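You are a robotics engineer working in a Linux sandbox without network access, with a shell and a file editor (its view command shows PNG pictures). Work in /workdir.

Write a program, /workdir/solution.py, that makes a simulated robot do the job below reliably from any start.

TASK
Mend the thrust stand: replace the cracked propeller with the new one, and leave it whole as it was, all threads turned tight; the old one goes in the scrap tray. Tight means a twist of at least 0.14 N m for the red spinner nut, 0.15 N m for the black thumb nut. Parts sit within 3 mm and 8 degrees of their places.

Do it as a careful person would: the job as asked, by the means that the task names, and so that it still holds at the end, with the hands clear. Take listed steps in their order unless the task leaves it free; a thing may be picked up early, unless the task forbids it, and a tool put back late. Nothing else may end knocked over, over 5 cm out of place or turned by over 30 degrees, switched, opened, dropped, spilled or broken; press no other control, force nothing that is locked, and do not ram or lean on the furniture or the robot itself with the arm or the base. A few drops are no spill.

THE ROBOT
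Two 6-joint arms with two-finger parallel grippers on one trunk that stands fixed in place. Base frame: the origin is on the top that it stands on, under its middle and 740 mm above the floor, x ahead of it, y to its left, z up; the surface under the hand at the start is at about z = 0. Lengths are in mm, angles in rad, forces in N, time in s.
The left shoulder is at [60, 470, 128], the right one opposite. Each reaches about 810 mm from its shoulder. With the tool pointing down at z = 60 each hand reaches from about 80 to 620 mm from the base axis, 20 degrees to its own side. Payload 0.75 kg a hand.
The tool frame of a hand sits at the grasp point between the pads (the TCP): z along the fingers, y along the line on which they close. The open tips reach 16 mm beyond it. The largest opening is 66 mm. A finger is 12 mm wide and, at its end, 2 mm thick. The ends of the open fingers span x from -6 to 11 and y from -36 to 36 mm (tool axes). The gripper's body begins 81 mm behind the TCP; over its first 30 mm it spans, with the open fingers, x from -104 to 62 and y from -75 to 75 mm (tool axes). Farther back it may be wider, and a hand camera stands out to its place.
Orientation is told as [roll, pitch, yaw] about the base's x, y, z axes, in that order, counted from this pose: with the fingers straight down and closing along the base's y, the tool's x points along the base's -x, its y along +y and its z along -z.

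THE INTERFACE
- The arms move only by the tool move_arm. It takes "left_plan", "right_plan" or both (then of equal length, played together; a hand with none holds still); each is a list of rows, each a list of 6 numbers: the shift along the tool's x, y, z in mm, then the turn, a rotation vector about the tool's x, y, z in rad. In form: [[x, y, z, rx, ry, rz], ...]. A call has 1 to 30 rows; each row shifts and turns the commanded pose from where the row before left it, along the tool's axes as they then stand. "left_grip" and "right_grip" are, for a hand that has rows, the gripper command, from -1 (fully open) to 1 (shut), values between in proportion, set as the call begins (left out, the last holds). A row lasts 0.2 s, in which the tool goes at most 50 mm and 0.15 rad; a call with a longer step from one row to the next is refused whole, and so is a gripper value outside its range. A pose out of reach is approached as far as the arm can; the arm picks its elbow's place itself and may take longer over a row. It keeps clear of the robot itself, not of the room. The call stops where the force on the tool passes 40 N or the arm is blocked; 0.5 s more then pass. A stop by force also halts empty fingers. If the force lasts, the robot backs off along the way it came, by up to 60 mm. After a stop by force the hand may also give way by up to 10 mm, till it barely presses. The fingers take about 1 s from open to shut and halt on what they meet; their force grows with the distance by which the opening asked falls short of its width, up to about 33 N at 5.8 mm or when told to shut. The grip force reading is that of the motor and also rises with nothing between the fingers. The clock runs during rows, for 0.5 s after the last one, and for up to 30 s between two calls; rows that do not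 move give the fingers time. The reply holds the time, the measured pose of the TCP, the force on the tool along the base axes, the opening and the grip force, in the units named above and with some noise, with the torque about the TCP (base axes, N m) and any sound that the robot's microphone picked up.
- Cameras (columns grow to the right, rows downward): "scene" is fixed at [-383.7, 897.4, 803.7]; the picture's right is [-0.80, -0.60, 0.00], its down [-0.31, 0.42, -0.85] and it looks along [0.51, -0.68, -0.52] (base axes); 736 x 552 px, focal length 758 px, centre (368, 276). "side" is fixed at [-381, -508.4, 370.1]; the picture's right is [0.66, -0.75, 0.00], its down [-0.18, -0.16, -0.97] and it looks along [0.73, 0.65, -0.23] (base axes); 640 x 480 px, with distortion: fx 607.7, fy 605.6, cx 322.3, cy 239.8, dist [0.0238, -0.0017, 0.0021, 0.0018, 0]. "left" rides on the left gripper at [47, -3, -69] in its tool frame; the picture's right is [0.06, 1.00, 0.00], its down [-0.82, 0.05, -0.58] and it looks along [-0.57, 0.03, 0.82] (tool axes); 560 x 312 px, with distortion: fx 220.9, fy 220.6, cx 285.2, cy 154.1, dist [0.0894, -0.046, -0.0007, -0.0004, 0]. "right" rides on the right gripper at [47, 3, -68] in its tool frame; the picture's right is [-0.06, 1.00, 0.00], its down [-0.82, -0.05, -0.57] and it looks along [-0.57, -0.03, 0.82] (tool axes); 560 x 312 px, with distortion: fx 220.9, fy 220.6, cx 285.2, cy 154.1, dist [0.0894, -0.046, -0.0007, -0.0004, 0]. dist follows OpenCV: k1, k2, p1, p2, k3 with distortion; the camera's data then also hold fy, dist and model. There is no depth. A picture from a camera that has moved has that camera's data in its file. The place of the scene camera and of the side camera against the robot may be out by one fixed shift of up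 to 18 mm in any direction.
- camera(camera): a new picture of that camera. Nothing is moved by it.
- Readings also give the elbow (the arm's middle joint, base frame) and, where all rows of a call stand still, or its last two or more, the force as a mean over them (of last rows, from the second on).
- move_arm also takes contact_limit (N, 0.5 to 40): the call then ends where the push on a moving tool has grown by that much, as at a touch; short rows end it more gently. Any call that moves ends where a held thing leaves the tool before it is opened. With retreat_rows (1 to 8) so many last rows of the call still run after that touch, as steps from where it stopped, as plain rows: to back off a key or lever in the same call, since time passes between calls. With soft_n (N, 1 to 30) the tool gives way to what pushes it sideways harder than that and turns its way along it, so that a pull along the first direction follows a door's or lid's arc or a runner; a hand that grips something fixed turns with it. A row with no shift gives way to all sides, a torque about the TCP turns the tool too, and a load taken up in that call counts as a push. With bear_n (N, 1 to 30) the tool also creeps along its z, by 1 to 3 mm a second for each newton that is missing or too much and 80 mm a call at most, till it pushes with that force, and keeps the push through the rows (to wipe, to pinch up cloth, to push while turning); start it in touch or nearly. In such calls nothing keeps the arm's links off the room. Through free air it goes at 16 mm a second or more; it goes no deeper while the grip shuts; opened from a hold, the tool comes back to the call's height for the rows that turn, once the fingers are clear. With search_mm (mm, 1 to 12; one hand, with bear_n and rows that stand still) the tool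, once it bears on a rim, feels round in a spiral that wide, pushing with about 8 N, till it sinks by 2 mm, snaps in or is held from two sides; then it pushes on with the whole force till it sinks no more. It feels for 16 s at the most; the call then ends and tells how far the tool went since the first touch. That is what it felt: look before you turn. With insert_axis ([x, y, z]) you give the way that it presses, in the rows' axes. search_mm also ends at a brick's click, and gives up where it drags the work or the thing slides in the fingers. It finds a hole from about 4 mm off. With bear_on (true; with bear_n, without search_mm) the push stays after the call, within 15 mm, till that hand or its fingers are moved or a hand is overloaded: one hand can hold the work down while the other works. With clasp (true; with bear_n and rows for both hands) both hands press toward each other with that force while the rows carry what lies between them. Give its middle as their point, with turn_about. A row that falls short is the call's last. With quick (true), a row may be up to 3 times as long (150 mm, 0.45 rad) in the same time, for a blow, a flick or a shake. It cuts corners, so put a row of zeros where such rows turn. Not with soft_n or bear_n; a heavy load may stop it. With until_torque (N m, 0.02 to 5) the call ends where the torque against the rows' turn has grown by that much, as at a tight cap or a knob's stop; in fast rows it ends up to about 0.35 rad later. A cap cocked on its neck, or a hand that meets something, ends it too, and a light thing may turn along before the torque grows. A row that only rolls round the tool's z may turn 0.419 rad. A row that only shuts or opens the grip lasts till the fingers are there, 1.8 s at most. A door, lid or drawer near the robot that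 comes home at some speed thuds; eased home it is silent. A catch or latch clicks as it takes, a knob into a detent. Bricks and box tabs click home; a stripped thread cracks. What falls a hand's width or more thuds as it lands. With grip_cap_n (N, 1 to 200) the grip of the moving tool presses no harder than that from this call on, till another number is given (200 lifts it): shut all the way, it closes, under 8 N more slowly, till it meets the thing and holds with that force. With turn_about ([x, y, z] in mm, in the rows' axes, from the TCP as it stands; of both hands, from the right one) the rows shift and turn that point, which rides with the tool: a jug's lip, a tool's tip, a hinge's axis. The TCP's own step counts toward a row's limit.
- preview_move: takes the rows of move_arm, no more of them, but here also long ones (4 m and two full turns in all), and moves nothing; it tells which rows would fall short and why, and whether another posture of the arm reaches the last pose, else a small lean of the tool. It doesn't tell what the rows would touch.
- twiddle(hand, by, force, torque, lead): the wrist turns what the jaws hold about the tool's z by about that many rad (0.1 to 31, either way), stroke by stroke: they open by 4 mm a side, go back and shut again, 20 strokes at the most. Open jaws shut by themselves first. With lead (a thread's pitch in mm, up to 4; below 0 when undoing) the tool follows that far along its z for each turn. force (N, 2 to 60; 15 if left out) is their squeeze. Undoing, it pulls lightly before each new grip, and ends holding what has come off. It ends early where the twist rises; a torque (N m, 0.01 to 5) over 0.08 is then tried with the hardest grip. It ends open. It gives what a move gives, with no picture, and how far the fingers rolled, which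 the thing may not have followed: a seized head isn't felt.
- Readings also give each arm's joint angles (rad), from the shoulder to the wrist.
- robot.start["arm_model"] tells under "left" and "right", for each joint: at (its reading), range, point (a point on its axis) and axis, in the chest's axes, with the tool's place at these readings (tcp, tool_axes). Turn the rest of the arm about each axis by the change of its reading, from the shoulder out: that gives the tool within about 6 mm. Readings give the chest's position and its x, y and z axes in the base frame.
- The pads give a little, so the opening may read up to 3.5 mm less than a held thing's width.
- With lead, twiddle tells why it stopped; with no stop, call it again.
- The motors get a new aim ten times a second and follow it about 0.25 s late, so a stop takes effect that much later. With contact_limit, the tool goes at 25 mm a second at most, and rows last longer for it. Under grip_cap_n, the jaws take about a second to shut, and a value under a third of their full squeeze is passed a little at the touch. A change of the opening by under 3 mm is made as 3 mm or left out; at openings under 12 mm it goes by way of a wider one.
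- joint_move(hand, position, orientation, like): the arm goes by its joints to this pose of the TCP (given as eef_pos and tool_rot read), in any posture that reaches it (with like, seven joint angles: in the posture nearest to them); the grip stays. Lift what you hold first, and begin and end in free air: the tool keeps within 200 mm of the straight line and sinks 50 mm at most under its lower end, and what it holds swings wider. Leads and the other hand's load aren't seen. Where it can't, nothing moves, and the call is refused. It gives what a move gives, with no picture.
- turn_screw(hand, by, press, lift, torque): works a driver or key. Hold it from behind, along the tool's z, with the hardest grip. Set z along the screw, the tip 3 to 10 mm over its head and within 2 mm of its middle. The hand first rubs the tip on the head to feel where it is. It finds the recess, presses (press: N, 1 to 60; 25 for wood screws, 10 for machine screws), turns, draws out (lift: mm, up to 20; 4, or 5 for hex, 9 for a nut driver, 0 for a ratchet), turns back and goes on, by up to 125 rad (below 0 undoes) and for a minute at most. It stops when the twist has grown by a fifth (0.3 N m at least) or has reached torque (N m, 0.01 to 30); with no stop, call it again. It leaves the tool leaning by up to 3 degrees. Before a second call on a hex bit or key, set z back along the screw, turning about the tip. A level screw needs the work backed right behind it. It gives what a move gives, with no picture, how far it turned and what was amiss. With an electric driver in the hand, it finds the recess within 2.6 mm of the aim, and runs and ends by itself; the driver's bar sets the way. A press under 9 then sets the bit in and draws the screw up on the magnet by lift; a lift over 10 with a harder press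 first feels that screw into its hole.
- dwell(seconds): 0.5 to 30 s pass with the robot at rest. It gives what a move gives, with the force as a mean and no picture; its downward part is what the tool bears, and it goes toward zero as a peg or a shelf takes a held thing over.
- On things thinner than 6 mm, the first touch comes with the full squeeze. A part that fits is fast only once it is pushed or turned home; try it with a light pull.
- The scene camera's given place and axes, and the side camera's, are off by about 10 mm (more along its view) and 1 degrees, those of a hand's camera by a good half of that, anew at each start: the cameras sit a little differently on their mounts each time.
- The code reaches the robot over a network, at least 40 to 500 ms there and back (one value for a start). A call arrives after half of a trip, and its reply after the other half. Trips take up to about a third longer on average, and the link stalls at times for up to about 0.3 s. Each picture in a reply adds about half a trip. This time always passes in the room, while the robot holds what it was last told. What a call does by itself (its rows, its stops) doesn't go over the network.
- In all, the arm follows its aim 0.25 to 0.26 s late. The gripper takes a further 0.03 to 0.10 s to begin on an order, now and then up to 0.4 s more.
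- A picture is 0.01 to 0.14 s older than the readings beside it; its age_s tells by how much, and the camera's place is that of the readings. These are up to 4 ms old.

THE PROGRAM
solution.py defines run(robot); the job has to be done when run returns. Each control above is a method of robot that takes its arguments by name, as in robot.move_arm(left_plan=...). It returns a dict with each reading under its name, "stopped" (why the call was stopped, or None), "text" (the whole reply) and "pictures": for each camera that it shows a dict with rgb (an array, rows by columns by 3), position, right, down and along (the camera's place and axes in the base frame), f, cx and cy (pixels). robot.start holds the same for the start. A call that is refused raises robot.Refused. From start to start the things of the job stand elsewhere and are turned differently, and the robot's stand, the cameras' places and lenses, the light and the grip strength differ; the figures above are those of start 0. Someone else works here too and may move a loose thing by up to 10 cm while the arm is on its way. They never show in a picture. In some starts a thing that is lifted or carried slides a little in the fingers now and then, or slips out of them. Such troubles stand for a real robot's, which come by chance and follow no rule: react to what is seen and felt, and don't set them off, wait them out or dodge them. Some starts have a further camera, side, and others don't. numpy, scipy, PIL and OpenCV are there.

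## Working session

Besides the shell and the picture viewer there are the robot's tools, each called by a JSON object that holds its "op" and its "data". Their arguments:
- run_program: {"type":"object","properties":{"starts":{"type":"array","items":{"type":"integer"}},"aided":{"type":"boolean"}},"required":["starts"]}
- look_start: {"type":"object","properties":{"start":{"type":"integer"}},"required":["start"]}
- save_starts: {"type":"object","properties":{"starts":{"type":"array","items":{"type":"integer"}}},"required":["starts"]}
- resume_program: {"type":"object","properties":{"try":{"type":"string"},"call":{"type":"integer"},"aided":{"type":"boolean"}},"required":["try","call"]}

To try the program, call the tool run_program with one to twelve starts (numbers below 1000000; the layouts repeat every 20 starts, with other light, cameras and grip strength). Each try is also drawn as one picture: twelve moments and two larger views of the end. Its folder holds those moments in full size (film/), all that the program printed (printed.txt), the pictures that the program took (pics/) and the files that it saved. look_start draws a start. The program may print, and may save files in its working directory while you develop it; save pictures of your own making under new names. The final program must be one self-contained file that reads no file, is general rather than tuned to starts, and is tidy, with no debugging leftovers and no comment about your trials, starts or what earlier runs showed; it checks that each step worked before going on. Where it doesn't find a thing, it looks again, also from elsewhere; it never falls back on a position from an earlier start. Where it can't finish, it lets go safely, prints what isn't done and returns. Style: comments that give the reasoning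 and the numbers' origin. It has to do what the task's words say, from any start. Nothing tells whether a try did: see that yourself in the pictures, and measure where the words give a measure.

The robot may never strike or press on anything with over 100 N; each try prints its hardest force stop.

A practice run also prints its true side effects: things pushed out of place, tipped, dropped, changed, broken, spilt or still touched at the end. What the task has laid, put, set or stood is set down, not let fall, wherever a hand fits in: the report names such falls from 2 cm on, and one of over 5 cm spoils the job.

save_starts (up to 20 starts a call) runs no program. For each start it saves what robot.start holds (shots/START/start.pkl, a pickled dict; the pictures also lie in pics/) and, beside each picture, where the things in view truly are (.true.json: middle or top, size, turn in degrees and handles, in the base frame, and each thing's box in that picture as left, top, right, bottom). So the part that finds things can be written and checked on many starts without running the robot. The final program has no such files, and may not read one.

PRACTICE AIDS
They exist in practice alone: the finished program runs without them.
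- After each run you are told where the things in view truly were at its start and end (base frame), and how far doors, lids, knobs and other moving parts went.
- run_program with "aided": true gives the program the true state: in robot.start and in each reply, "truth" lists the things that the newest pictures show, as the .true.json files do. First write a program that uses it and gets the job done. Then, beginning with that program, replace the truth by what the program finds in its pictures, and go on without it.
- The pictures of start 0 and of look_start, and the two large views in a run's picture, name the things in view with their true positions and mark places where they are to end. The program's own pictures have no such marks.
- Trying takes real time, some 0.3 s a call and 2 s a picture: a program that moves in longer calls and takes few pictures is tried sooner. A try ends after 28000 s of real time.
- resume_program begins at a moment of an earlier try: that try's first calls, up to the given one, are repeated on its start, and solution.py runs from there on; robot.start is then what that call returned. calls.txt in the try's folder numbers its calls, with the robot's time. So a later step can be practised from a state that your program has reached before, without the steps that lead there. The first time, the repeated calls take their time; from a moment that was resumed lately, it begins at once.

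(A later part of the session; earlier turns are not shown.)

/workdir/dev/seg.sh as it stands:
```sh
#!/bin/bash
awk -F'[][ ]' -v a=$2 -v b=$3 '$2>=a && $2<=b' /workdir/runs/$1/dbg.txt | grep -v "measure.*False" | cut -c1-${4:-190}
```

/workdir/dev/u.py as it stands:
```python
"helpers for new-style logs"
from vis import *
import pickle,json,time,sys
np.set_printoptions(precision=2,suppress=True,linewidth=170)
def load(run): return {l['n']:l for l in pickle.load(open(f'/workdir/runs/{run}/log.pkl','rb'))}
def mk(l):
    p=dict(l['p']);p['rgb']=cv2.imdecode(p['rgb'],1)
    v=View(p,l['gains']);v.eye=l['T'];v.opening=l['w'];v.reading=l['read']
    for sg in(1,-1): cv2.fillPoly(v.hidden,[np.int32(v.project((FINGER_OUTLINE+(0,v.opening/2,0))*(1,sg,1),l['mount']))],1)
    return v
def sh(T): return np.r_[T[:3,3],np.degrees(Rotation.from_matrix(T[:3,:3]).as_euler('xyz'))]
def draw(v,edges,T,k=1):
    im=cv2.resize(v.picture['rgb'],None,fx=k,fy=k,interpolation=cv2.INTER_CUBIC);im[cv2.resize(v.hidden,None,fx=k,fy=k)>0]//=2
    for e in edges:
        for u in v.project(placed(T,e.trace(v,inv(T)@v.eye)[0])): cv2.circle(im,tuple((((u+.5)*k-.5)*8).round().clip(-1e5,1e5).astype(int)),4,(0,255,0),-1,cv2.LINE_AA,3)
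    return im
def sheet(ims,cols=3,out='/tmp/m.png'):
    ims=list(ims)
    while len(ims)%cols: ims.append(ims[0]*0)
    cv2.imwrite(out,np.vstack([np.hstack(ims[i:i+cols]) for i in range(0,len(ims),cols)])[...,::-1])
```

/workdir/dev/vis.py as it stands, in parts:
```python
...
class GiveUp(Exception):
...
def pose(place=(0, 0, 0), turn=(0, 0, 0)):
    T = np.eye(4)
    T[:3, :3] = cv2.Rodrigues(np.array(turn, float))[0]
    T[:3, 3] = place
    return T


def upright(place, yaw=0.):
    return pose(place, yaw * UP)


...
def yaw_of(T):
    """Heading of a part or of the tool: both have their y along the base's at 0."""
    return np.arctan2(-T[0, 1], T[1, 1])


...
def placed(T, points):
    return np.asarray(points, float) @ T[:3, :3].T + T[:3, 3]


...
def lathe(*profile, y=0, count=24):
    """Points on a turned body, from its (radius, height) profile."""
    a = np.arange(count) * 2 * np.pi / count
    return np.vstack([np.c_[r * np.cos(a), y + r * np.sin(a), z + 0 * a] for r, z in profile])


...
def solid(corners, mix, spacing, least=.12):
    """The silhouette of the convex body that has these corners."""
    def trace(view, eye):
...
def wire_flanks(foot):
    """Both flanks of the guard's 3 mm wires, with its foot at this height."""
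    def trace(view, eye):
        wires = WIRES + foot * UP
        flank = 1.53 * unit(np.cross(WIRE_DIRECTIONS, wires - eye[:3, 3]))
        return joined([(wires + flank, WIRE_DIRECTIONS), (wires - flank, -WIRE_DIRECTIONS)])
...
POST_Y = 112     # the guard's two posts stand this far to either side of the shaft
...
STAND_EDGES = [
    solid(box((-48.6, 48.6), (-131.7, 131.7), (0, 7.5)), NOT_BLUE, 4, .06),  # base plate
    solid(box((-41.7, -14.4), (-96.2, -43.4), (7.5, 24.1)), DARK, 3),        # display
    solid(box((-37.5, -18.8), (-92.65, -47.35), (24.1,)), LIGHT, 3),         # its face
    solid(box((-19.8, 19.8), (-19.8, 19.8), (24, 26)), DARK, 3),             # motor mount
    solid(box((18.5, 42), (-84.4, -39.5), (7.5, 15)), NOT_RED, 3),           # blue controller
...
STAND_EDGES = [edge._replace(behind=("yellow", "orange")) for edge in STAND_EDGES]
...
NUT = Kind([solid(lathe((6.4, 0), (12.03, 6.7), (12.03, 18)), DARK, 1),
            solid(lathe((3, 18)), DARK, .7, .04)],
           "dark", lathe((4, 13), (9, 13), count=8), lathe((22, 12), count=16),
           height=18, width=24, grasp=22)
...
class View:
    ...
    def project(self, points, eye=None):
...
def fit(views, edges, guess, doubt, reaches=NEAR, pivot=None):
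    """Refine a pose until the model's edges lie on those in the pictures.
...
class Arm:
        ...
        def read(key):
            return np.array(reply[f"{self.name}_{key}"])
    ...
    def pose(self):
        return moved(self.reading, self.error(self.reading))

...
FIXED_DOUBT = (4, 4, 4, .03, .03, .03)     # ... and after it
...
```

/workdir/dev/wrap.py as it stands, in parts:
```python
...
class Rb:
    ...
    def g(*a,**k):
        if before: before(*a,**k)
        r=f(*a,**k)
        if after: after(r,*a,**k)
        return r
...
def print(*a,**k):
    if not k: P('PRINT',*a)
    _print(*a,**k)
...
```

```bash
cd /workdir/dev; export OMP_NUM_THREADS=1 OPENBLAS_NUM_THREADS=1; ./seg.sh 020_start21 742 774 | grep "go \|turn"; grep "ENTER" -B1 ../runs/020_start21/dbg.txt | grep -A1 "go l" | grep -v "^--" | cut -c1-190 | tail -42 | awk 'NR%2==1{split($0,a," F ");f=a[2]} NR%2==0{print $0, f}'; python - <<'EOF'
from u import *
L=load('020_start21')
sheet([draw(mk(L[n]),STAND_EDGES,upright((314.3,-99.2,0)),1.5) for n in (712,721,743,745,845,847)],2)
EOF
```

```text
[742 1306]       go l [314.4  12.6 131.7   0.    0.2  -0.1] e [ 0.2 -3.4 -2.1] [-0.3  0.2  0.1] F [3.4, -4.3, 1.8] w 22.8 TRUE [316.0, 7.0] foot 106.0 yaw 1.0 tilt 0
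[744 1308]       go l [314.4  12.6 123.7   0.    0.2  -0.1] e [-0.7  0.1 -1.7] [0.1 0.1 0. ] F [2.2, -5.6, 0.9] w 22.8 TRUE [316.0, 10.0] foot 98.0 yaw 1.0 tilt 0
[746 1310]       go l [314.4  12.7 118.9   0.    0.3  -0.1] e [-0.8  0.1 -1.4] [ 0. -0.  0.] F [1.6, -3.0, 0.6] w 22.8 TRUE [315.0, 10.0] foot 93.0 yaw 1.0 tilt 0
[747 1311]       go l [314.4  12.7 114.9   0.    0.3  -0.1] e [-0.7 -0.9  1.1] [-0.3  0.2 -0. ] F [0.1, -0.7, 1.7] w 22.8 TRUE [316.0, 9.0] foot 92.0 yaw 1.0 tilt 0
[748 1313]       go l [314.4  12.7 111.4   0.    0.3  -0.1] e [0.7 0.2 0.6] [-0.1 -0.2  0.1] F [-0.2, -0.4, 5.3] w 22.8 TRUE [317.0, 10.0] foot 88.0 yaw 1.0 tilt 0
[749 1314]       go l [314.4  12.7 106.9   0.    0.3  -0.1] e [0.7 0.1 5. ] [-0.1 -0.3  0. ] F [1.8, 0.1, 10.4] w 22.8 TRUE [317.0, 10.0] foot 88.0 yaw 1.0 tilt 0
[750 1316]       go l [314.4  12.7 101.9   0.    0.3  -0.1] e [ 0.8 -0.1 10. ] [-0.8 -0.5  0. ] F [1.2, -1.3, 12.6] w 22.8 TRUE [317.0, 10.0] foot 88.0 yaw 1.0 tilt 1
[751 1318]       go l [314.4  12.7 123.9   0.    0.3  -0.1] e [ 0.1  1.1 -0.4] [ 0.4  0.3 -0. ] F [-2.5, 3.8, -2.2] w 22.8 TRUE [316.0, 12.0] foot 99.0 yaw 1.0 tilt 1
[753 1320]       go l [314.4  12.7 118.9   0.    0.4  -0.1] e [0.7 0.1 0.6] [ 0. -0.  0.] F [4.1, -5.4, -0.5] w 22.8 TRUE [317.0, 10.0] foot 95.0 yaw 1.0 tilt 0
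[754 1321]       go l [314.4  12.7 114.9   0.    0.4  -0.1] e [-0.2  0.4 -1.6] [0.  0.1 0.1] F [2.4, -4.6, 0.8] w 22.8 TRUE [316.0, 11.0] foot 89.0 yaw 1.0 tilt 0
[755 1322]       go l [314.4  12.7 111.4   0.    0.4  -0.1] e [ 0.5 -0.9  1.3] [-0.3 -0.1 -0.2] F [0.4, -1.0, 2.0] w 22.8 TRUE [317.0, 10.0] foot 89.0 yaw 1.0 tilt 0
[756 1324]       go l [314.4  12.7 106.9   0.    0.4  -0.1] e [ 0.7 -0.7  4.9] [-0.3 -0.1 -0.2] F [-1.0, -1.0, 9.2] w 22.8 TRUE [317.0, 9.0] foot 88.0 yaw 1.0 tilt 0
[757 1326]       go l [314.4  12.7 101.9   0.    0.4  -0.1] e [ 0.8 -0.9  9.9] [-0.9 -0.5 -0.1] F [1.0, 0.0, 13.6] w 22.8 TRUE [317.0, 9.0] foot 88.0 yaw 1.0 tilt 1
[758 1328]       go l [315.2  12.7 123.9   0.    0.4  -0.1] e [-0.2  0.3 -1.4] [-0.1 -0.1  0.1] F [-2.6, 4.7, -1.0] w 22.8 TRUE [317.0, 10.0] foot 99.0 yaw 1.0 tilt 0
[760 1329]       go l [315.2  12.7 118.9   0.1   0.4  -0.1] e [ 0.1 -0.   2. ] [-0.  -0.1  0.1] F [0.9, 0.4, 1.8] w 22.8 TRUE [317.0, 10.0] foot 97.0 yaw 1.0 tilt 0
[761 1331]       go l [315.2  12.7 114.9   0.1   0.4  -0.1] e [ 0.2 -0.3  1.5] [-0.  -0.1 -0.2] F [-0.7, 0.0, 1.3] w 22.8 TRUE [317.0, 10.0] foot 92.0 yaw 1.0 tilt 0
[762 1332]       go l [315.2  12.7 111.4   0.1   0.4  -0.1] e [-0.5 -0.7  0.7] [-0.2 -0.  -0. ] F [0.4, -2.8, 4.6] w 22.8 TRUE [317.0, 9.0] foot 88.0 yaw 1.0 tilt 0
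[763 1334]       go l [315.2  12.7 106.9   0.1   0.4  -0.1] e [-0.4 -0.8  5.1] [-0.5 -0.1 -0.3] F [-0.4, -2.3, 9.9] w 22.8 TRUE [317.0, 9.0] foot 88.0 yaw 1.0 tilt 0
[764 1336]       go l [315.2  12.7 101.9   0.1   0.4  -0.1] e [-0.3 -0.9 10.1] [-1.2 -0.5 -0.3] F [-0.2, 0.5, 14.2] w 22.8 TRUE [317.0, 9.0] foot 88.0 yaw 1.0 tilt 1
[765 1337]       go l [313.6  12.7 123.9   0.1   0.4  -0.1] e [ 0.5  1.7 -1.1] [-0.1  0.   0.1] F [-0.7, 3.6, -1.1] w 22.8 TRUE [316.0, 12.0] foot 99.0 yaw 1.0 tilt 0
[767 1339]       go l [313.5  12.7 118.9   0.1   0.4  -0.1] e [ 0.4  0.7 -0. ] [0.1 0.1 0. ] F [-2.0, 4.1, -0.5] w 22.8 TRUE [316.0, 11.0] foot 95.0 yaw 1.0 tilt 0
[768 1341]       go l [313.5  12.7 114.9   0.1   0.4  -0.1] e [ 0.5 -0.6  3.2] [-0.1 -0.1  0. ] F [1.1, -1.6, 1.4] w 22.8 TRUE [316.0, 10.0] foot 94.0 yaw 1.0 tilt 0
[769 1342]       go l [313.5  12.7 111.4   0.1   0.4  -0.1] e [-0.3  0.5  0.1] [ 0.1 -0.   0. ] F [2.0, -0.4, 2.6] w 22.8 TRUE [315.0, 11.0] foot 87.0 yaw 1.0 tilt 0
[770 1344]       go l [313.5  12.7 106.9   0.1   0.4  -0.1] e [-0.2  1.   0.4] [ 0.1 -0.   0. ] F [-0.1, 0.0, 1.5] w 22.8 TRUE [315.0, 11.0] foot 83.0 yaw 1.0 tilt 0
[771 1345]       go l [313.5  12.7 101.9   0.1   0.4  -0.1] e [-0.5  1.5  2. ] [0.4 0.1 0. ] F [-3.9, 8.3, 7.4] w 22.8 TRUE [315.0, 12.0] foot 80.0 yaw 1.0 tilt 0
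[772 1348]    turn 4.1 twist 0.04 w 22.8 [315.1  13.4 103.2   0.   -0.  127.7] [0.9, 0.5, 9.7] TRUE [315.0, 12.0] foot 79.0 yaw 129.0 tilt 0
[773 1349]       go l [315.1  13.4 106.2   0.   -0.  127.7] e [ 0.1 -0.1 -2.9] [ 0.2  0.2 -0.1] F [-2.1, 3.1, -12.7] w 22.8 TRUE [315.0, 12.0] foot 79.0 yaw 129.0 tilt 0
[944 1654] ENTER left thumb nut False [ -0.8 112.7  84.4  -0.1   0.   -0.4] [-2.3, 1.6, 2.2] w 22.8 TRUE [315.0, 11.0] foot 83.0 yaw -49.0 tilt 1
[951 1664] ENTER left thumb nut False [  0.5 110.9  89.1  -0.7  -0.4  -0.1] [-0.8, 1.5, 10.1] w 22.8 TRUE [317.0, 9.0] foot 88.0 yaw -49.0 tilt 1
[958 1674] ENTER left thumb nut False [  1.5 111.5  89.3  -0.6  -0.2  -0. ] [-2.3, 4.8, 9.3] w 22.8 TRUE [318.0, 10.0] foot 88.0 yaw -49.0 tilt 1
[965 1684] ENTER left thumb nut False [ -0.3 111.   88.9  -1.   -0.6   0. ] [0.7, 1.1, 13.2] w 22.8 TRUE [316.0, 9.0] foot 88.0 yaw -49.0 tilt 1
[1005 1740] ENTER left thumb nut False [  0.5 110.4  88.8  -1.1  -0.4   0. ] [-0.8, 1.9, 15.7] w 22.6 TRUE [317.0, 9.0] foot 88.0 yaw -51.0 tilt 0
[1012 1750] ENTER left thumb nut False [  0.4 110.6  89.   -1.2  -0.5  -0.1] [0.2, -0.5, 15.0] w 22.6 TRUE [317.0, 9.0] foot 88.0 yaw -51.0 tilt 1
[1019 1759] ENTER left thumb nut False [  1.1 111.5  88.8  -0.7  -0.4  -0.1] [-1.3, 1.3, 14.1] w 22.6 TRUE [317.0, 10.0] foot 88.0 yaw -51.0 tilt 0
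[1026 1769] ENTER left thumb nut False [ -1.2 109.6  88.8  -0.7  -0.2  -0.4] [-0.5, 0.0, 13.7] w 22.6 TRUE [315.0, 8.0] foot 88.0 yaw -51.0 tilt 1
[1033 1779] ENTER left thumb nut False [  1.  112.6  88.9  -0.9  -0.4   0. ] [-0.8, 1.2, 14.8] w 22.4 TRUE [317.0, 11.0] foot 88.0 yaw -51.0 tilt 1
[1040 1789] ENTER left thumb nut False [ -0.6 110.9  89.   -0.9  -0.4   0. ] [-1.8, -0.2, 13.3] w 22.4 TRUE [316.0, 9.0] foot 88.0 yaw -51.0 tilt 1
[1047 1799] ENTER left thumb nut False [  1.8 111.4  88.9  -0.7  -0.3  -0.1] [-1.5, 0.6, 14.3] w 22.4 TRUE [318.0, 10.0] foot 88.0 yaw -52.0 tilt 1
[1054 1809] ENTER left thumb nut False [ -2.1 109.8  89.   -0.9  -0.4  -0.1] [-1.2, 1.4, 10.8] w 22.4 TRUE [314.0, 8.0] foot 88.0 yaw -52.0 tilt 1
[1096 1868] ENTER left thumb nut False [  0.4 111.4  88.9  -0.5  -0.3   0. ] [-0.8, 2.1, 15.0] w 22.2 TRUE [317.0, 10.0] foot 88.0 yaw -55.0 tilt 0
[1103 1878] ENTER left thumb nut False [  0.2 110.1  89.   -0.4  -0.3  -0. ] [-1.4, 0.2, 13.5] w 22.2 TRUE [317.0, 9.0] foot 88.0 yaw -55.0 tilt 0
[1110 1888] ENTER left thumb nut False [  1.4 110.3  89.2  -0.6  -0.3   0.1] [-1.6, 2.2, 12.2] w 22.2 TRUE [318.0, 9.0] foot 88.0 yaw -55.0 tilt 1
[1117 1898] ENTER left thumb nut False [ -0.4 111.1  89.2  -0.7  -0.4  -0.1] [-0.5, 2.4, 13.6] w 22.2 TRUE [316.0, 10.0] foot 88.0 yaw -56.0 tilt 1
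[1124 1907] ENTER left thumb nut True [ -1.2 113.5  81.    0.2   0.2  -0. ] [-1.0, 0.2, 8.1] w 22.1 TRUE [315.0, 12.0] foot 80.0 yaw -57.0 tilt 0
[1269 2179] ENTER left thumb nut False [  0.2 111.2  88.7  -0.7  -0.2   0. ] [0.2, 1.9, 13.7] w 21.3 TRUE [316.0, 10.0] foot 88.0 yaw -70.0 tilt 1
[1276 2189] ENTER left thumb nut False [  0.3 110.5  88.9  -0.9  -0.4  -0.1] [-1.3, 1.6, 12.6] w 21.3 TRUE [316.0, 9.0] foot 88.0 yaw -70.0 tilt 1
[1283 2199] ENTER left thumb nut False [  1.  110.2  89.   -0.9  -0.4  -0.1] [0.3, 0.1, 14.8] w 21.3 TRUE [317.0, 9.0] foot 88.0 yaw -70.0 tilt 1
[1290 2209] ENTER left thumb nut True [ -1.3 113.4  81.    0.2   0.1  -0. ] [-1.5, 3.5, 9.1] w 21.3 TRUE [315.0, 12.0] foot 80.0 yaw -70.0 tilt 0
```

View /tmp/m.png

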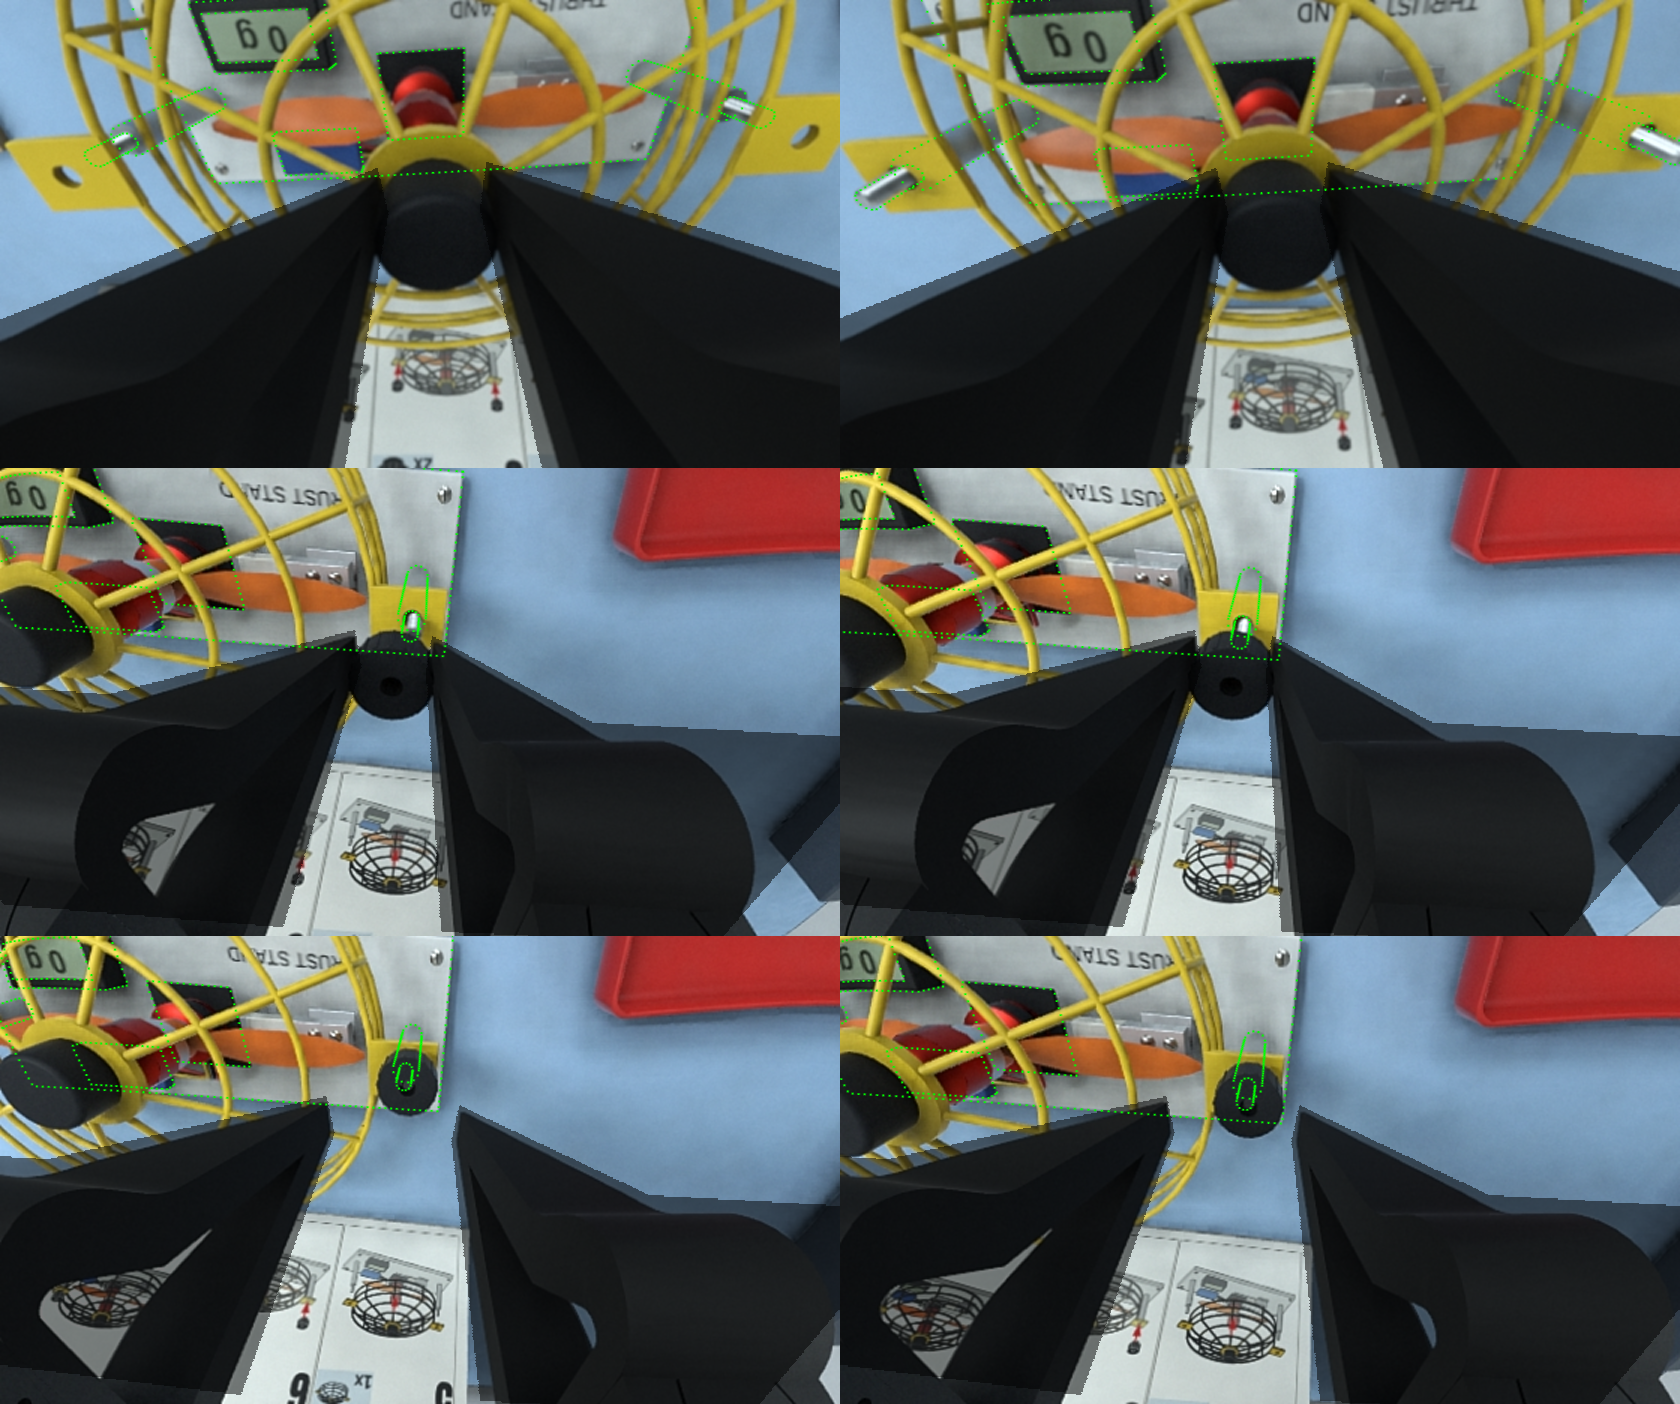

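```bash
cd /workdir/dev; export OMP_NUM_THREADS=1 OPENBLAS_NUM_THREADS=1; cat > a1.py <<'EOF'
from u import *
L=load('020_start21');S=upright((314.3,-99.2,0),np.radians(-.05));S0=np.array([315,-100,0])
STUDS=[solid(lathe((3,74),(3,88),y=y),(0,0,0,1),1,.4) for y in(-POST_Y,POST_Y)]
R=[]
for n,l in L.items():
    if l['load']=='left thumb nut' and l['T'][0,3]>250 and abs(yaw_of(l['read']))<.2:
        v=mk(l);t=min([t for t in l['truth'] if 'thumb' in t['name']],key=lambda t:-t['centre'][1]);tr=np.r_[t['centre'][:2],t['foot_top_z'][0]]-S0
        w=lambda P:(inv(P)@v.eye@inv(l['mount'])@l['hold'])[:3,3]-tr
        f=fit([v],STAND_EDGES+[wire_flanks(35)],S,FIXED_DOUBT,pivot=v.eye[:3,3])
        f2=fit([v],STAND_EDGES+STUDS,f.pose,(.8,.8,.01,1e-4,1e-4,.007),(3,2,2))
        f3=fit([v],STAND_EDGES+STUDS,S,FIXED_DOUBT,pivot=v.eye[:3,3])
        R.append(np.r_[w(S),w(f.pose),w(f2.pose),w(f3.pose)])
        if len(R)<14: print(n,tr,w(S),w(f.pose),round(f.hits),w(f2.pose),round(f2.hits),w(f3.pose),sh(inv(S)@f.pose)[3:])
print(np.mean(R,0));print(np.std(R,0))
EOF
python a1.py; grep "fix left" ../runs/017_start21/dbg.txt
```

```text
743 [  1. 107. 104.] [-1.2   1.89  1.96] [-0.71  2.95  0.85] 171 [-0.81  2.67  0.85] 74 [-0.91  0.31  2.97] [ 0.41 -0.1   0.1 ]
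745 [  1. 110.  98.] [-1.26  2.14  1.4 ] [-0.95  3.12  0.36] 156 [-0.98  2.96  0.36] 66 [-1.01  1.01  2.33] [ 0.49 -0.12  0.12]
752 [  1. 111.  99.] [-0.87  2.31  1.77] [-0.23  3.16  0.69] 160 [-0.22  2.99  0.69] 68 [-0.51  0.76  3.04] [ 0.49 -0.12  0.14]
759 [  2. 110.  99.] [-1.08  1.96  0.89] [-0.69  3.08 -0.22] 159 [-0.67  2.9  -0.22] 68 [-0.79  0.64  2.15] [ 0.47 -0.13  0.1 ]
766 [  1. 112.  99.] [-1.08  1.59  1.16] [-0.72  2.62 -0.14] 167 [-0.72  2.44 -0.14] 76 [-0.8   0.38  2.2 ] [ 0.47 -0.13  0.1 ]
909 [  0. 112. 110.] [-1.44  1.2   1.1 ] [-0.67  2.23 -0.09] 198 [-0.76  2.05 -0.08] 85 [-1.22 -0.56  2.6 ] [ 0.37 -0.1   0.12]
911 [  1. 109.  99.] [-0.78  1.64  1.52] [-0.34  2.68  0.47] 160 [-0.4   2.48  0.47] 70 [-0.6   0.17  2.78] [ 0.43 -0.11  0.13]
918 [  1. 111.  99.] [-1.29  1.3   1.15] [-0.67  2.46  0.09] 159 [-0.7   2.26  0.1 ] 69 [-0.75  0.08  2.31] [ 0.46 -0.11  0.11]
925 [  2. 110.  97.] [-1.19  1.96  1.65] [-0.73  2.9   0.66] 150 [-0.74  2.7   0.66] 65 [-0.73  0.48  2.93] [ 0.43 -0.13  0.13]
932 [  2. 112.  97.] [-1.49  1.56  1.85] [-0.89  2.51  0.65] 157 [-0.86  2.38  0.66] 70 [-1.07  0.2   3.12] [ 0.47 -0.15  0.12]
939 [  1. 111.  99.] [-0.86  1.98  1.34] [-0.39  3.01  0.24] 161 [-0.31  2.78  0.24] 64 [-0.55  0.59  2.51] [ 0.45 -0.19  0.13]
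946 [  1. 110.  96.] [-1.    1.6   1.47] [-0.34  2.47  0.54] 151 [-0.21  2.33  0.54] 67 [-0.35  0.41  2.53] [ 0.51 -0.12  0.18]
953 [  1. 111.  97.] [-1.41  1.97  1.7 ] [-0.66  2.92  0.52] 155 [-0.63  2.74  0.52] 68 [-0.59  0.85  2.62] [ 0.49 -0.14  0.13]
[-1.18  1.64  1.43 -0.62  2.65  0.35 -0.63  2.44  0.35 -0.82  0.23  2.63]
[0.29 0.35 0.32 0.28 0.32 0.32 0.3  0.32 0.32 0.32 0.42 0.34]
[39 58]    fix left [-1.7  -0.21 -0.1 ] [-0.72 -0.32 -3.56]
[39 58]    fix left [-0.06  1.4   0.1 ] [-0.06  0.17 -0.04]
[123 223]    fix left [ 0.23  0.24 -0.28] [ 0.01 -0.07 -0.02]
[125 225]    fix left [ 0.21 -0.1  -0.49] [-0.03 -0.06 -0.03]
```

```bash
cd /workdir/dev; export OMP_NUM_THREADS=1 OPENBLAS_NUM_THREADS=1; cat > a2.py <<'EOF'
from u import *
L=load('020_start21');S=upright((314.3,-99.2,0),np.radians(-.05))
STUDS=[solid(lathe((3,74),(3,88),y=y),(0,0,0,1),1,.4) for y in(-POST_Y,POST_Y)]
ims=[]
for n in (909,743):
    l=L[n];v=mk(l);k=6
    im=cv2.resize(v.picture['rgb'],None,fx=k,fy=k,interpolation=cv2.INTER_CUBIC);im=np.uint8((im/255.)**.7*255)
    f=fit([v],STAND_EDGES+[wire_flanks(35)],S,FIXED_DOUBT,pivot=v.eye[:3,3])
    for E,T,c in((STUDS+STAND_EDGES[:1],S,(0,255,0)),(NUT.edges,v.eye@inv(l['mount'])@l['hold'],(255,0,0)),(STUDS+STAND_EDGES[:1]+[wire_flanks(35)],f.pose,(255,0,255))):
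      for e in E:
        for u in v.project(placed(T,e.trace(v,inv(T)@v.eye)[0])): cv2.circle(im,tuple((((u+.5)*k-.5)*8).round().clip(-1e5,1e5).astype(int)),10,c,-1,cv2.LINE_AA,3)
    ims.append(im[0*k:175*k,190*k:330*k]);print({k:x for k,x in v.picture.items() if k!='rgb'})
sheet(ims,2)
EOF
python a2.py; grep "\] stand \|calib" ../runs/017_start21/dbg.txt
```

```text
{'position': array([269.4,   6.4, 203. ]), 'right': array([-0.12,  0.99,  0.01]), 'down': array([0.81, 0.09, 0.57]), 'along': array([ 0.57,  0.08, -0.82]), 'f': 220.9, 'cx': 285.2, 'cy': 154.1, 'fy': 220.6, 'dist': array([ 0.09, -0.05, -0.  , -0.  ,  0.  ]), 'model': 'radial', 'age_s': 0.045}
{'position': array([271.1,   1.8, 198. ]), 'right': array([-0.12,  0.99,  0.01]), 'down': array([0.82, 0.09, 0.56]), 'along': array([ 0.56,  0.08, -0.82]), 'f': 220.9, 'cx': 285.2, 'cy': 154.1, 'fy': 220.6, 'dist': array([ 0.09, -0.05, -0.  , -0.  ,  0.  ]), 'model': 'radial', 'age_s': 0.038}
[7 9] calib left [ 5.5  11.44 -5.64  0.45 -0.   -0.45] hits 358 share 0.88
[22 28] calib right [-6.88 -1.18 14.57  0.3   0.14 -0.14] hits 300 share 0.85
[39 58] stand [314.3 -99.2   0.    0.    0.   -0.1] guess [ 320. -110.]
```

View /tmp/m.png

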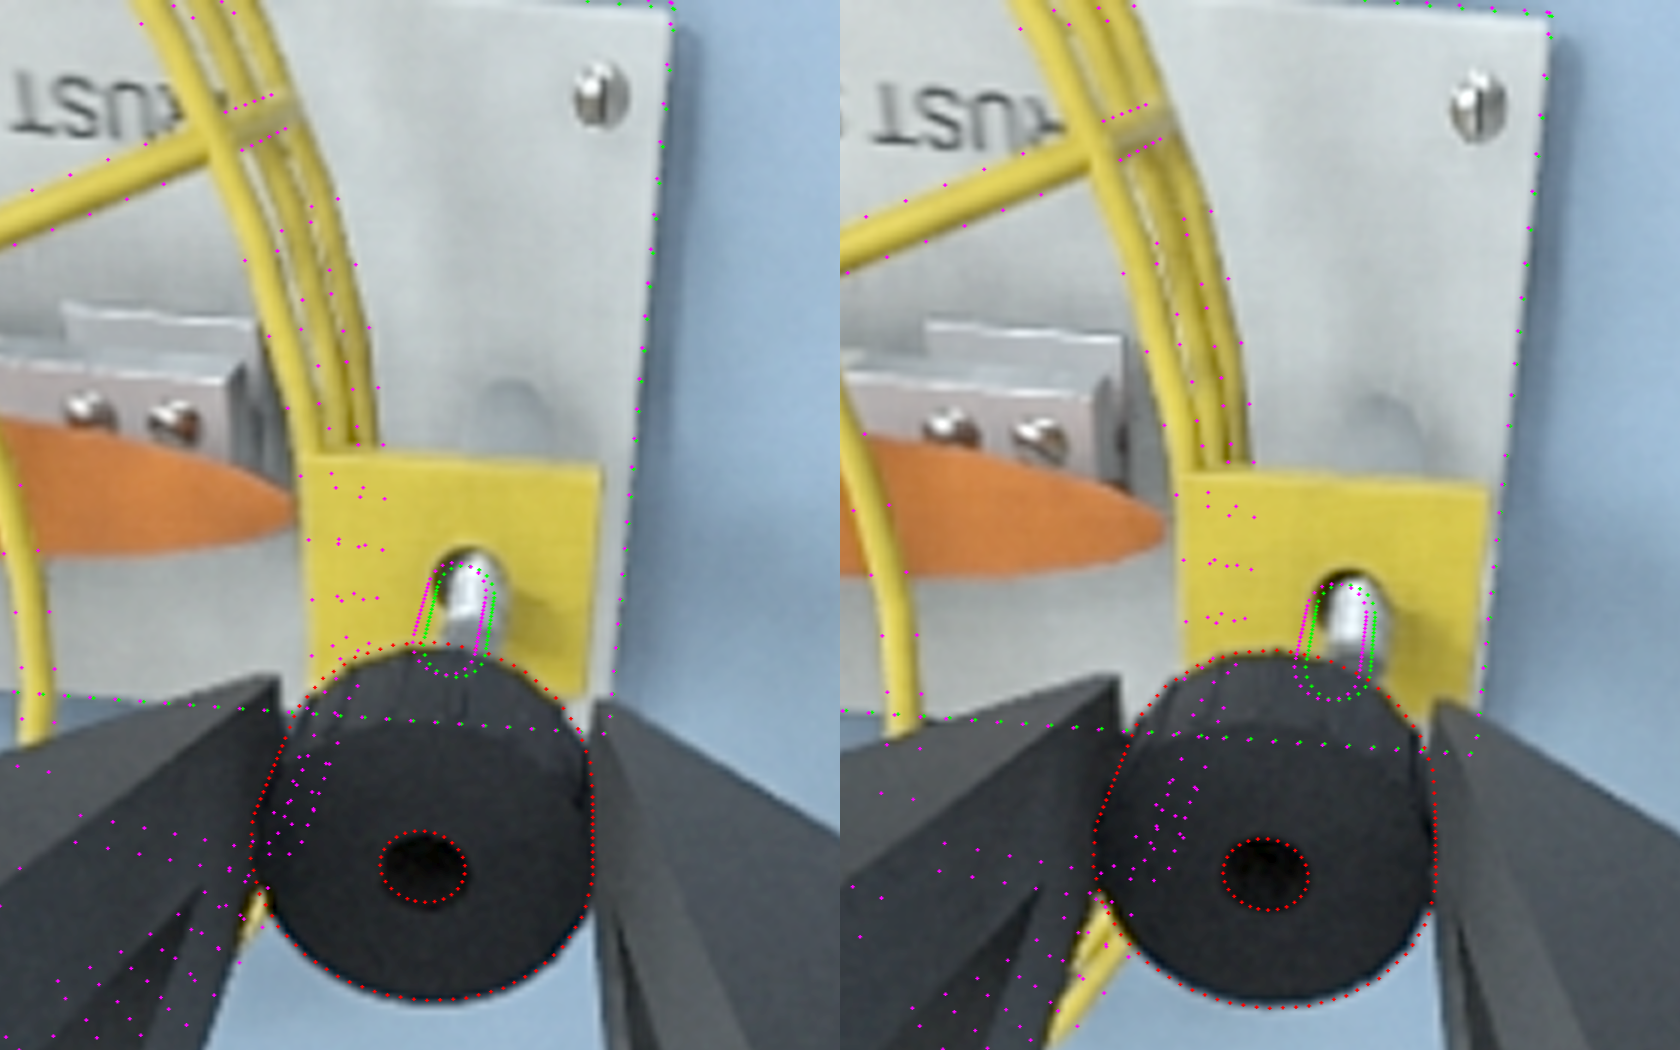

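```bash
cd /workdir/dev; export OMP_NUM_THREADS=1 OPENBLAS_NUM_THREADS=1; cat > a3.py <<'EOF'
from u import *
import re
def stand(run):
    s=re.search(r'\] stand \[(.*?)\]',open(f'../runs/{run}/dbg.txt').read()).group(1);s=np.array(s.split(),float);return upright(s[:3],np.radians(s[5]))
if __name__=='__main__':
  for s in (0,1,5,9): 
    p=pickle.load(open(f'../shots/{s}/start.pkl','rb'))['pictures'];print([(c,p[c]['f'],p[c]['cx'],p[c]['cy']) for c in p])
  for run in['014_start20','014_start21','014_start22','017_start20','017_start21']:
    L=load(run);S=stand(run)
    for n,l in L.items():
        P=placed(inv(S),(l['T']@inv(l['mount']))[:3,3])
        if n>40 and n<135 and not l['load'] and abs(P[0])<10 and abs(abs(P[1])-112)<10 and abs(yaw_of(l['read']))<.2:
            v=mk(l);o=f'{run} {n} {P.round()}'
            for E in(STAND_EDGES+[wire_flanks(35)],[wire_flanks(35)],STAND_EDGES):
                f=fit([v],E,S,FIXED_DOUBT,pivot=v.eye[:3,3])
                seat=f.pose@pose((0,112*np.sign(P[1]),74));g=fit([v],NUT.edges,seat,(3,3,.01,1e-4,1e-4,1e-4));g2=fit([v],NUT.edges,seat,(3,3,3,1e-4,1e-4,1e-4))
                o+=f' | {f.hits:.0f} {f.share:.2f} {sh(inv(seat)@g.pose)[:2]} z{sh(inv(seat)@g2.pose)[2]:.1f}'
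            print(o)
EOF
python a3.py
```

```text
[('scene', 758.3, 368.0, 276.0), ('right', 220.9, 285.2, 154.1), ('left', 220.9, 285.2, 154.1), ('side', 607.7, 322.3, 239.8)]
[('scene', 758.3, 368.0, 276.0), ('right', 220.9, 285.2, 154.1), ('left', 220.9, 285.2, 154.1), ('side', 641.3, 322.3, 239.8)]
[('scene', 641.8, 368.0, 276.0), ('right', 220.9, 285.2, 154.1), ('left', 220.9, 285.2, 154.1), ('side', 641.3, 322.3, 239.8)]
[('scene', 758.3, 368.0, 276.0), ('right', 220.9, 285.2, 154.1), ('left', 220.9, 285.2, 154.1), ('side', 641.3, 322.3, 239.8)]
014_start20 45 [  -0. -112.  147.] | 277 0.46 [-0.47 -1.24] z1.1 | 180 0.48 [-0.39 -1.23] z1.0 | 98 0.43 [-0.34 -1.24] z1.1
014_start20 47 [  -0. -112.  126.] | 214 0.44 [-0.62 -1.23] z1.0 | 121 0.47 [-0.51 -1.26] z0.9 | 95 0.43 [-0.47 -1.17] z1.1
014_start20 112 [  1. 112. 145.] | 192 0.39 [-0.47  1.5 ] z0.1 | 121 0.40 [-0.42  1.54] z0.2 | 73 0.37 [-0.66  1.29] z0.2
014_start20 114 [  1. 112. 124.] | 153 0.39 [-0.63  1.48] z-0.1 | 88 0.40 [-0.51  1.56] z0.0 | 67 0.39 [-0.64  1.19] z-0.0
014_start21 45 [   3. -115.  146.] | 201 0.45 [-0.43 -1.3 ] z0.2 | 121 0.48 [-0.41 -1.33] z0.3 | 81 0.43 [-0.25 -1.35] z0.2
014_start21 47 [   1. -111.  125.] | 167 0.43 [-0.45 -1.28] z0.2 | 88 0.45 [-0.18 -1.29] z0.4 | 82 0.42 [-0.4  -1.28] z0.2
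014_start21 122 [  2. 111. 152.] | 310 0.48 [-0.47  1.62] z1.5 | 228 0.52 [-0.45  1.65] z1.6 | 82 0.40 [-0.46  1.73] z1.5
014_start21 124 [  1. 112. 125.] | 210 0.47 [-0.54  1.57] z1.2 | 131 0.51 [-0.52  1.62] z1.3 | 79 0.42 [-0.24  1.37] z1.5
014_start22 45 [   2. -111.  146.] | 255 0.49 [-0.45 -1.32] z0.9 | 163 0.52 [-0.33 -1.39] z1.0 | 95 0.46 [-0.29 -1.4 ] z0.8
014_start22 47 [   0. -111.  125.] | 190 0.44 [-0.58 -1.34] z0.6 | 104 0.45 [-0.58 -1.34] z0.6 | 87 0.43 [-0.37 -1.4 ] z0.6
014_start22 116 [  2. 113. 148.] | 321 0.48 [-0.63  1.56] z1.5 | 241 0.51 [-0.58  1.61] z1.6 | 81 0.41 [-0.36  1.3 ] z1.7
014_start22 118 [ -1. 112. 126.] | 269 0.49 [-0.72  1.54] z1.2 | 174 0.53 [-0.72  1.49] z1.2 | 98 0.45 [-0.58  1.03] z1.7
017_start20 45 [  -1. -111.  144.] | 258 0.45 [-0.42 -1.26] z1.2 | 161 0.46 [-0.26 -1.26] z1.2 | 95 0.42 [-0.36 -1.26] z1.2
017_start20 47 [  -0. -110.  123.] | 197 0.42 [-0.53 -1.25] z1.0 | 106 0.43 [-0.63 -1.32] z1.1 | 94 0.41 [-0.35 -1.17] z1.2
017_start20 120 [  0. 115. 144.] | 185 0.39 [-0.54  1.6 ] z0.0 | 112 0.40 [-0.35  1.65] z0.4 | 73 0.38 [-0.72  1.39] z-0.1
017_start20 122 [ -0. 112. 123.] | 146 0.37 [-0.62  1.48] z-0.1 | 84 0.38 [-0.62  1.59] z-0.1 | 65 0.37 [-0.56  1.18] z-0.1
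017_start21 45 [   2. -112.  146.] | 209 0.46 [-0.42 -1.32] z0.4 | 121 0.48 [-0.32 -1.34] z0.4 | 90 0.44 [-0.22 -1.45] z0.3
017_start21 47 [   2. -111.  124.] | 167 0.43 [-0.48 -1.29] z0.2 | 85 0.45 [-0.25 -1.37] z0.4 | 87 0.43 [-0.36 -1.28] z0.2
017_start21 123 [  1. 113. 143.] | 238 0.45 [-0.43  1.55] z1.6 | 155 0.46 [-0.45  1.56] z1.6 | 84 0.42 [-0.35  1.36] z1.8
017_start21 125 [  1. 112. 125.] | 199 0.46 [-0.55  1.5 ] z1.2 | 125 0.50 [-0.52  1.57] z1.2 | 77 0.42 [-0.2   1.38] z1.5
```

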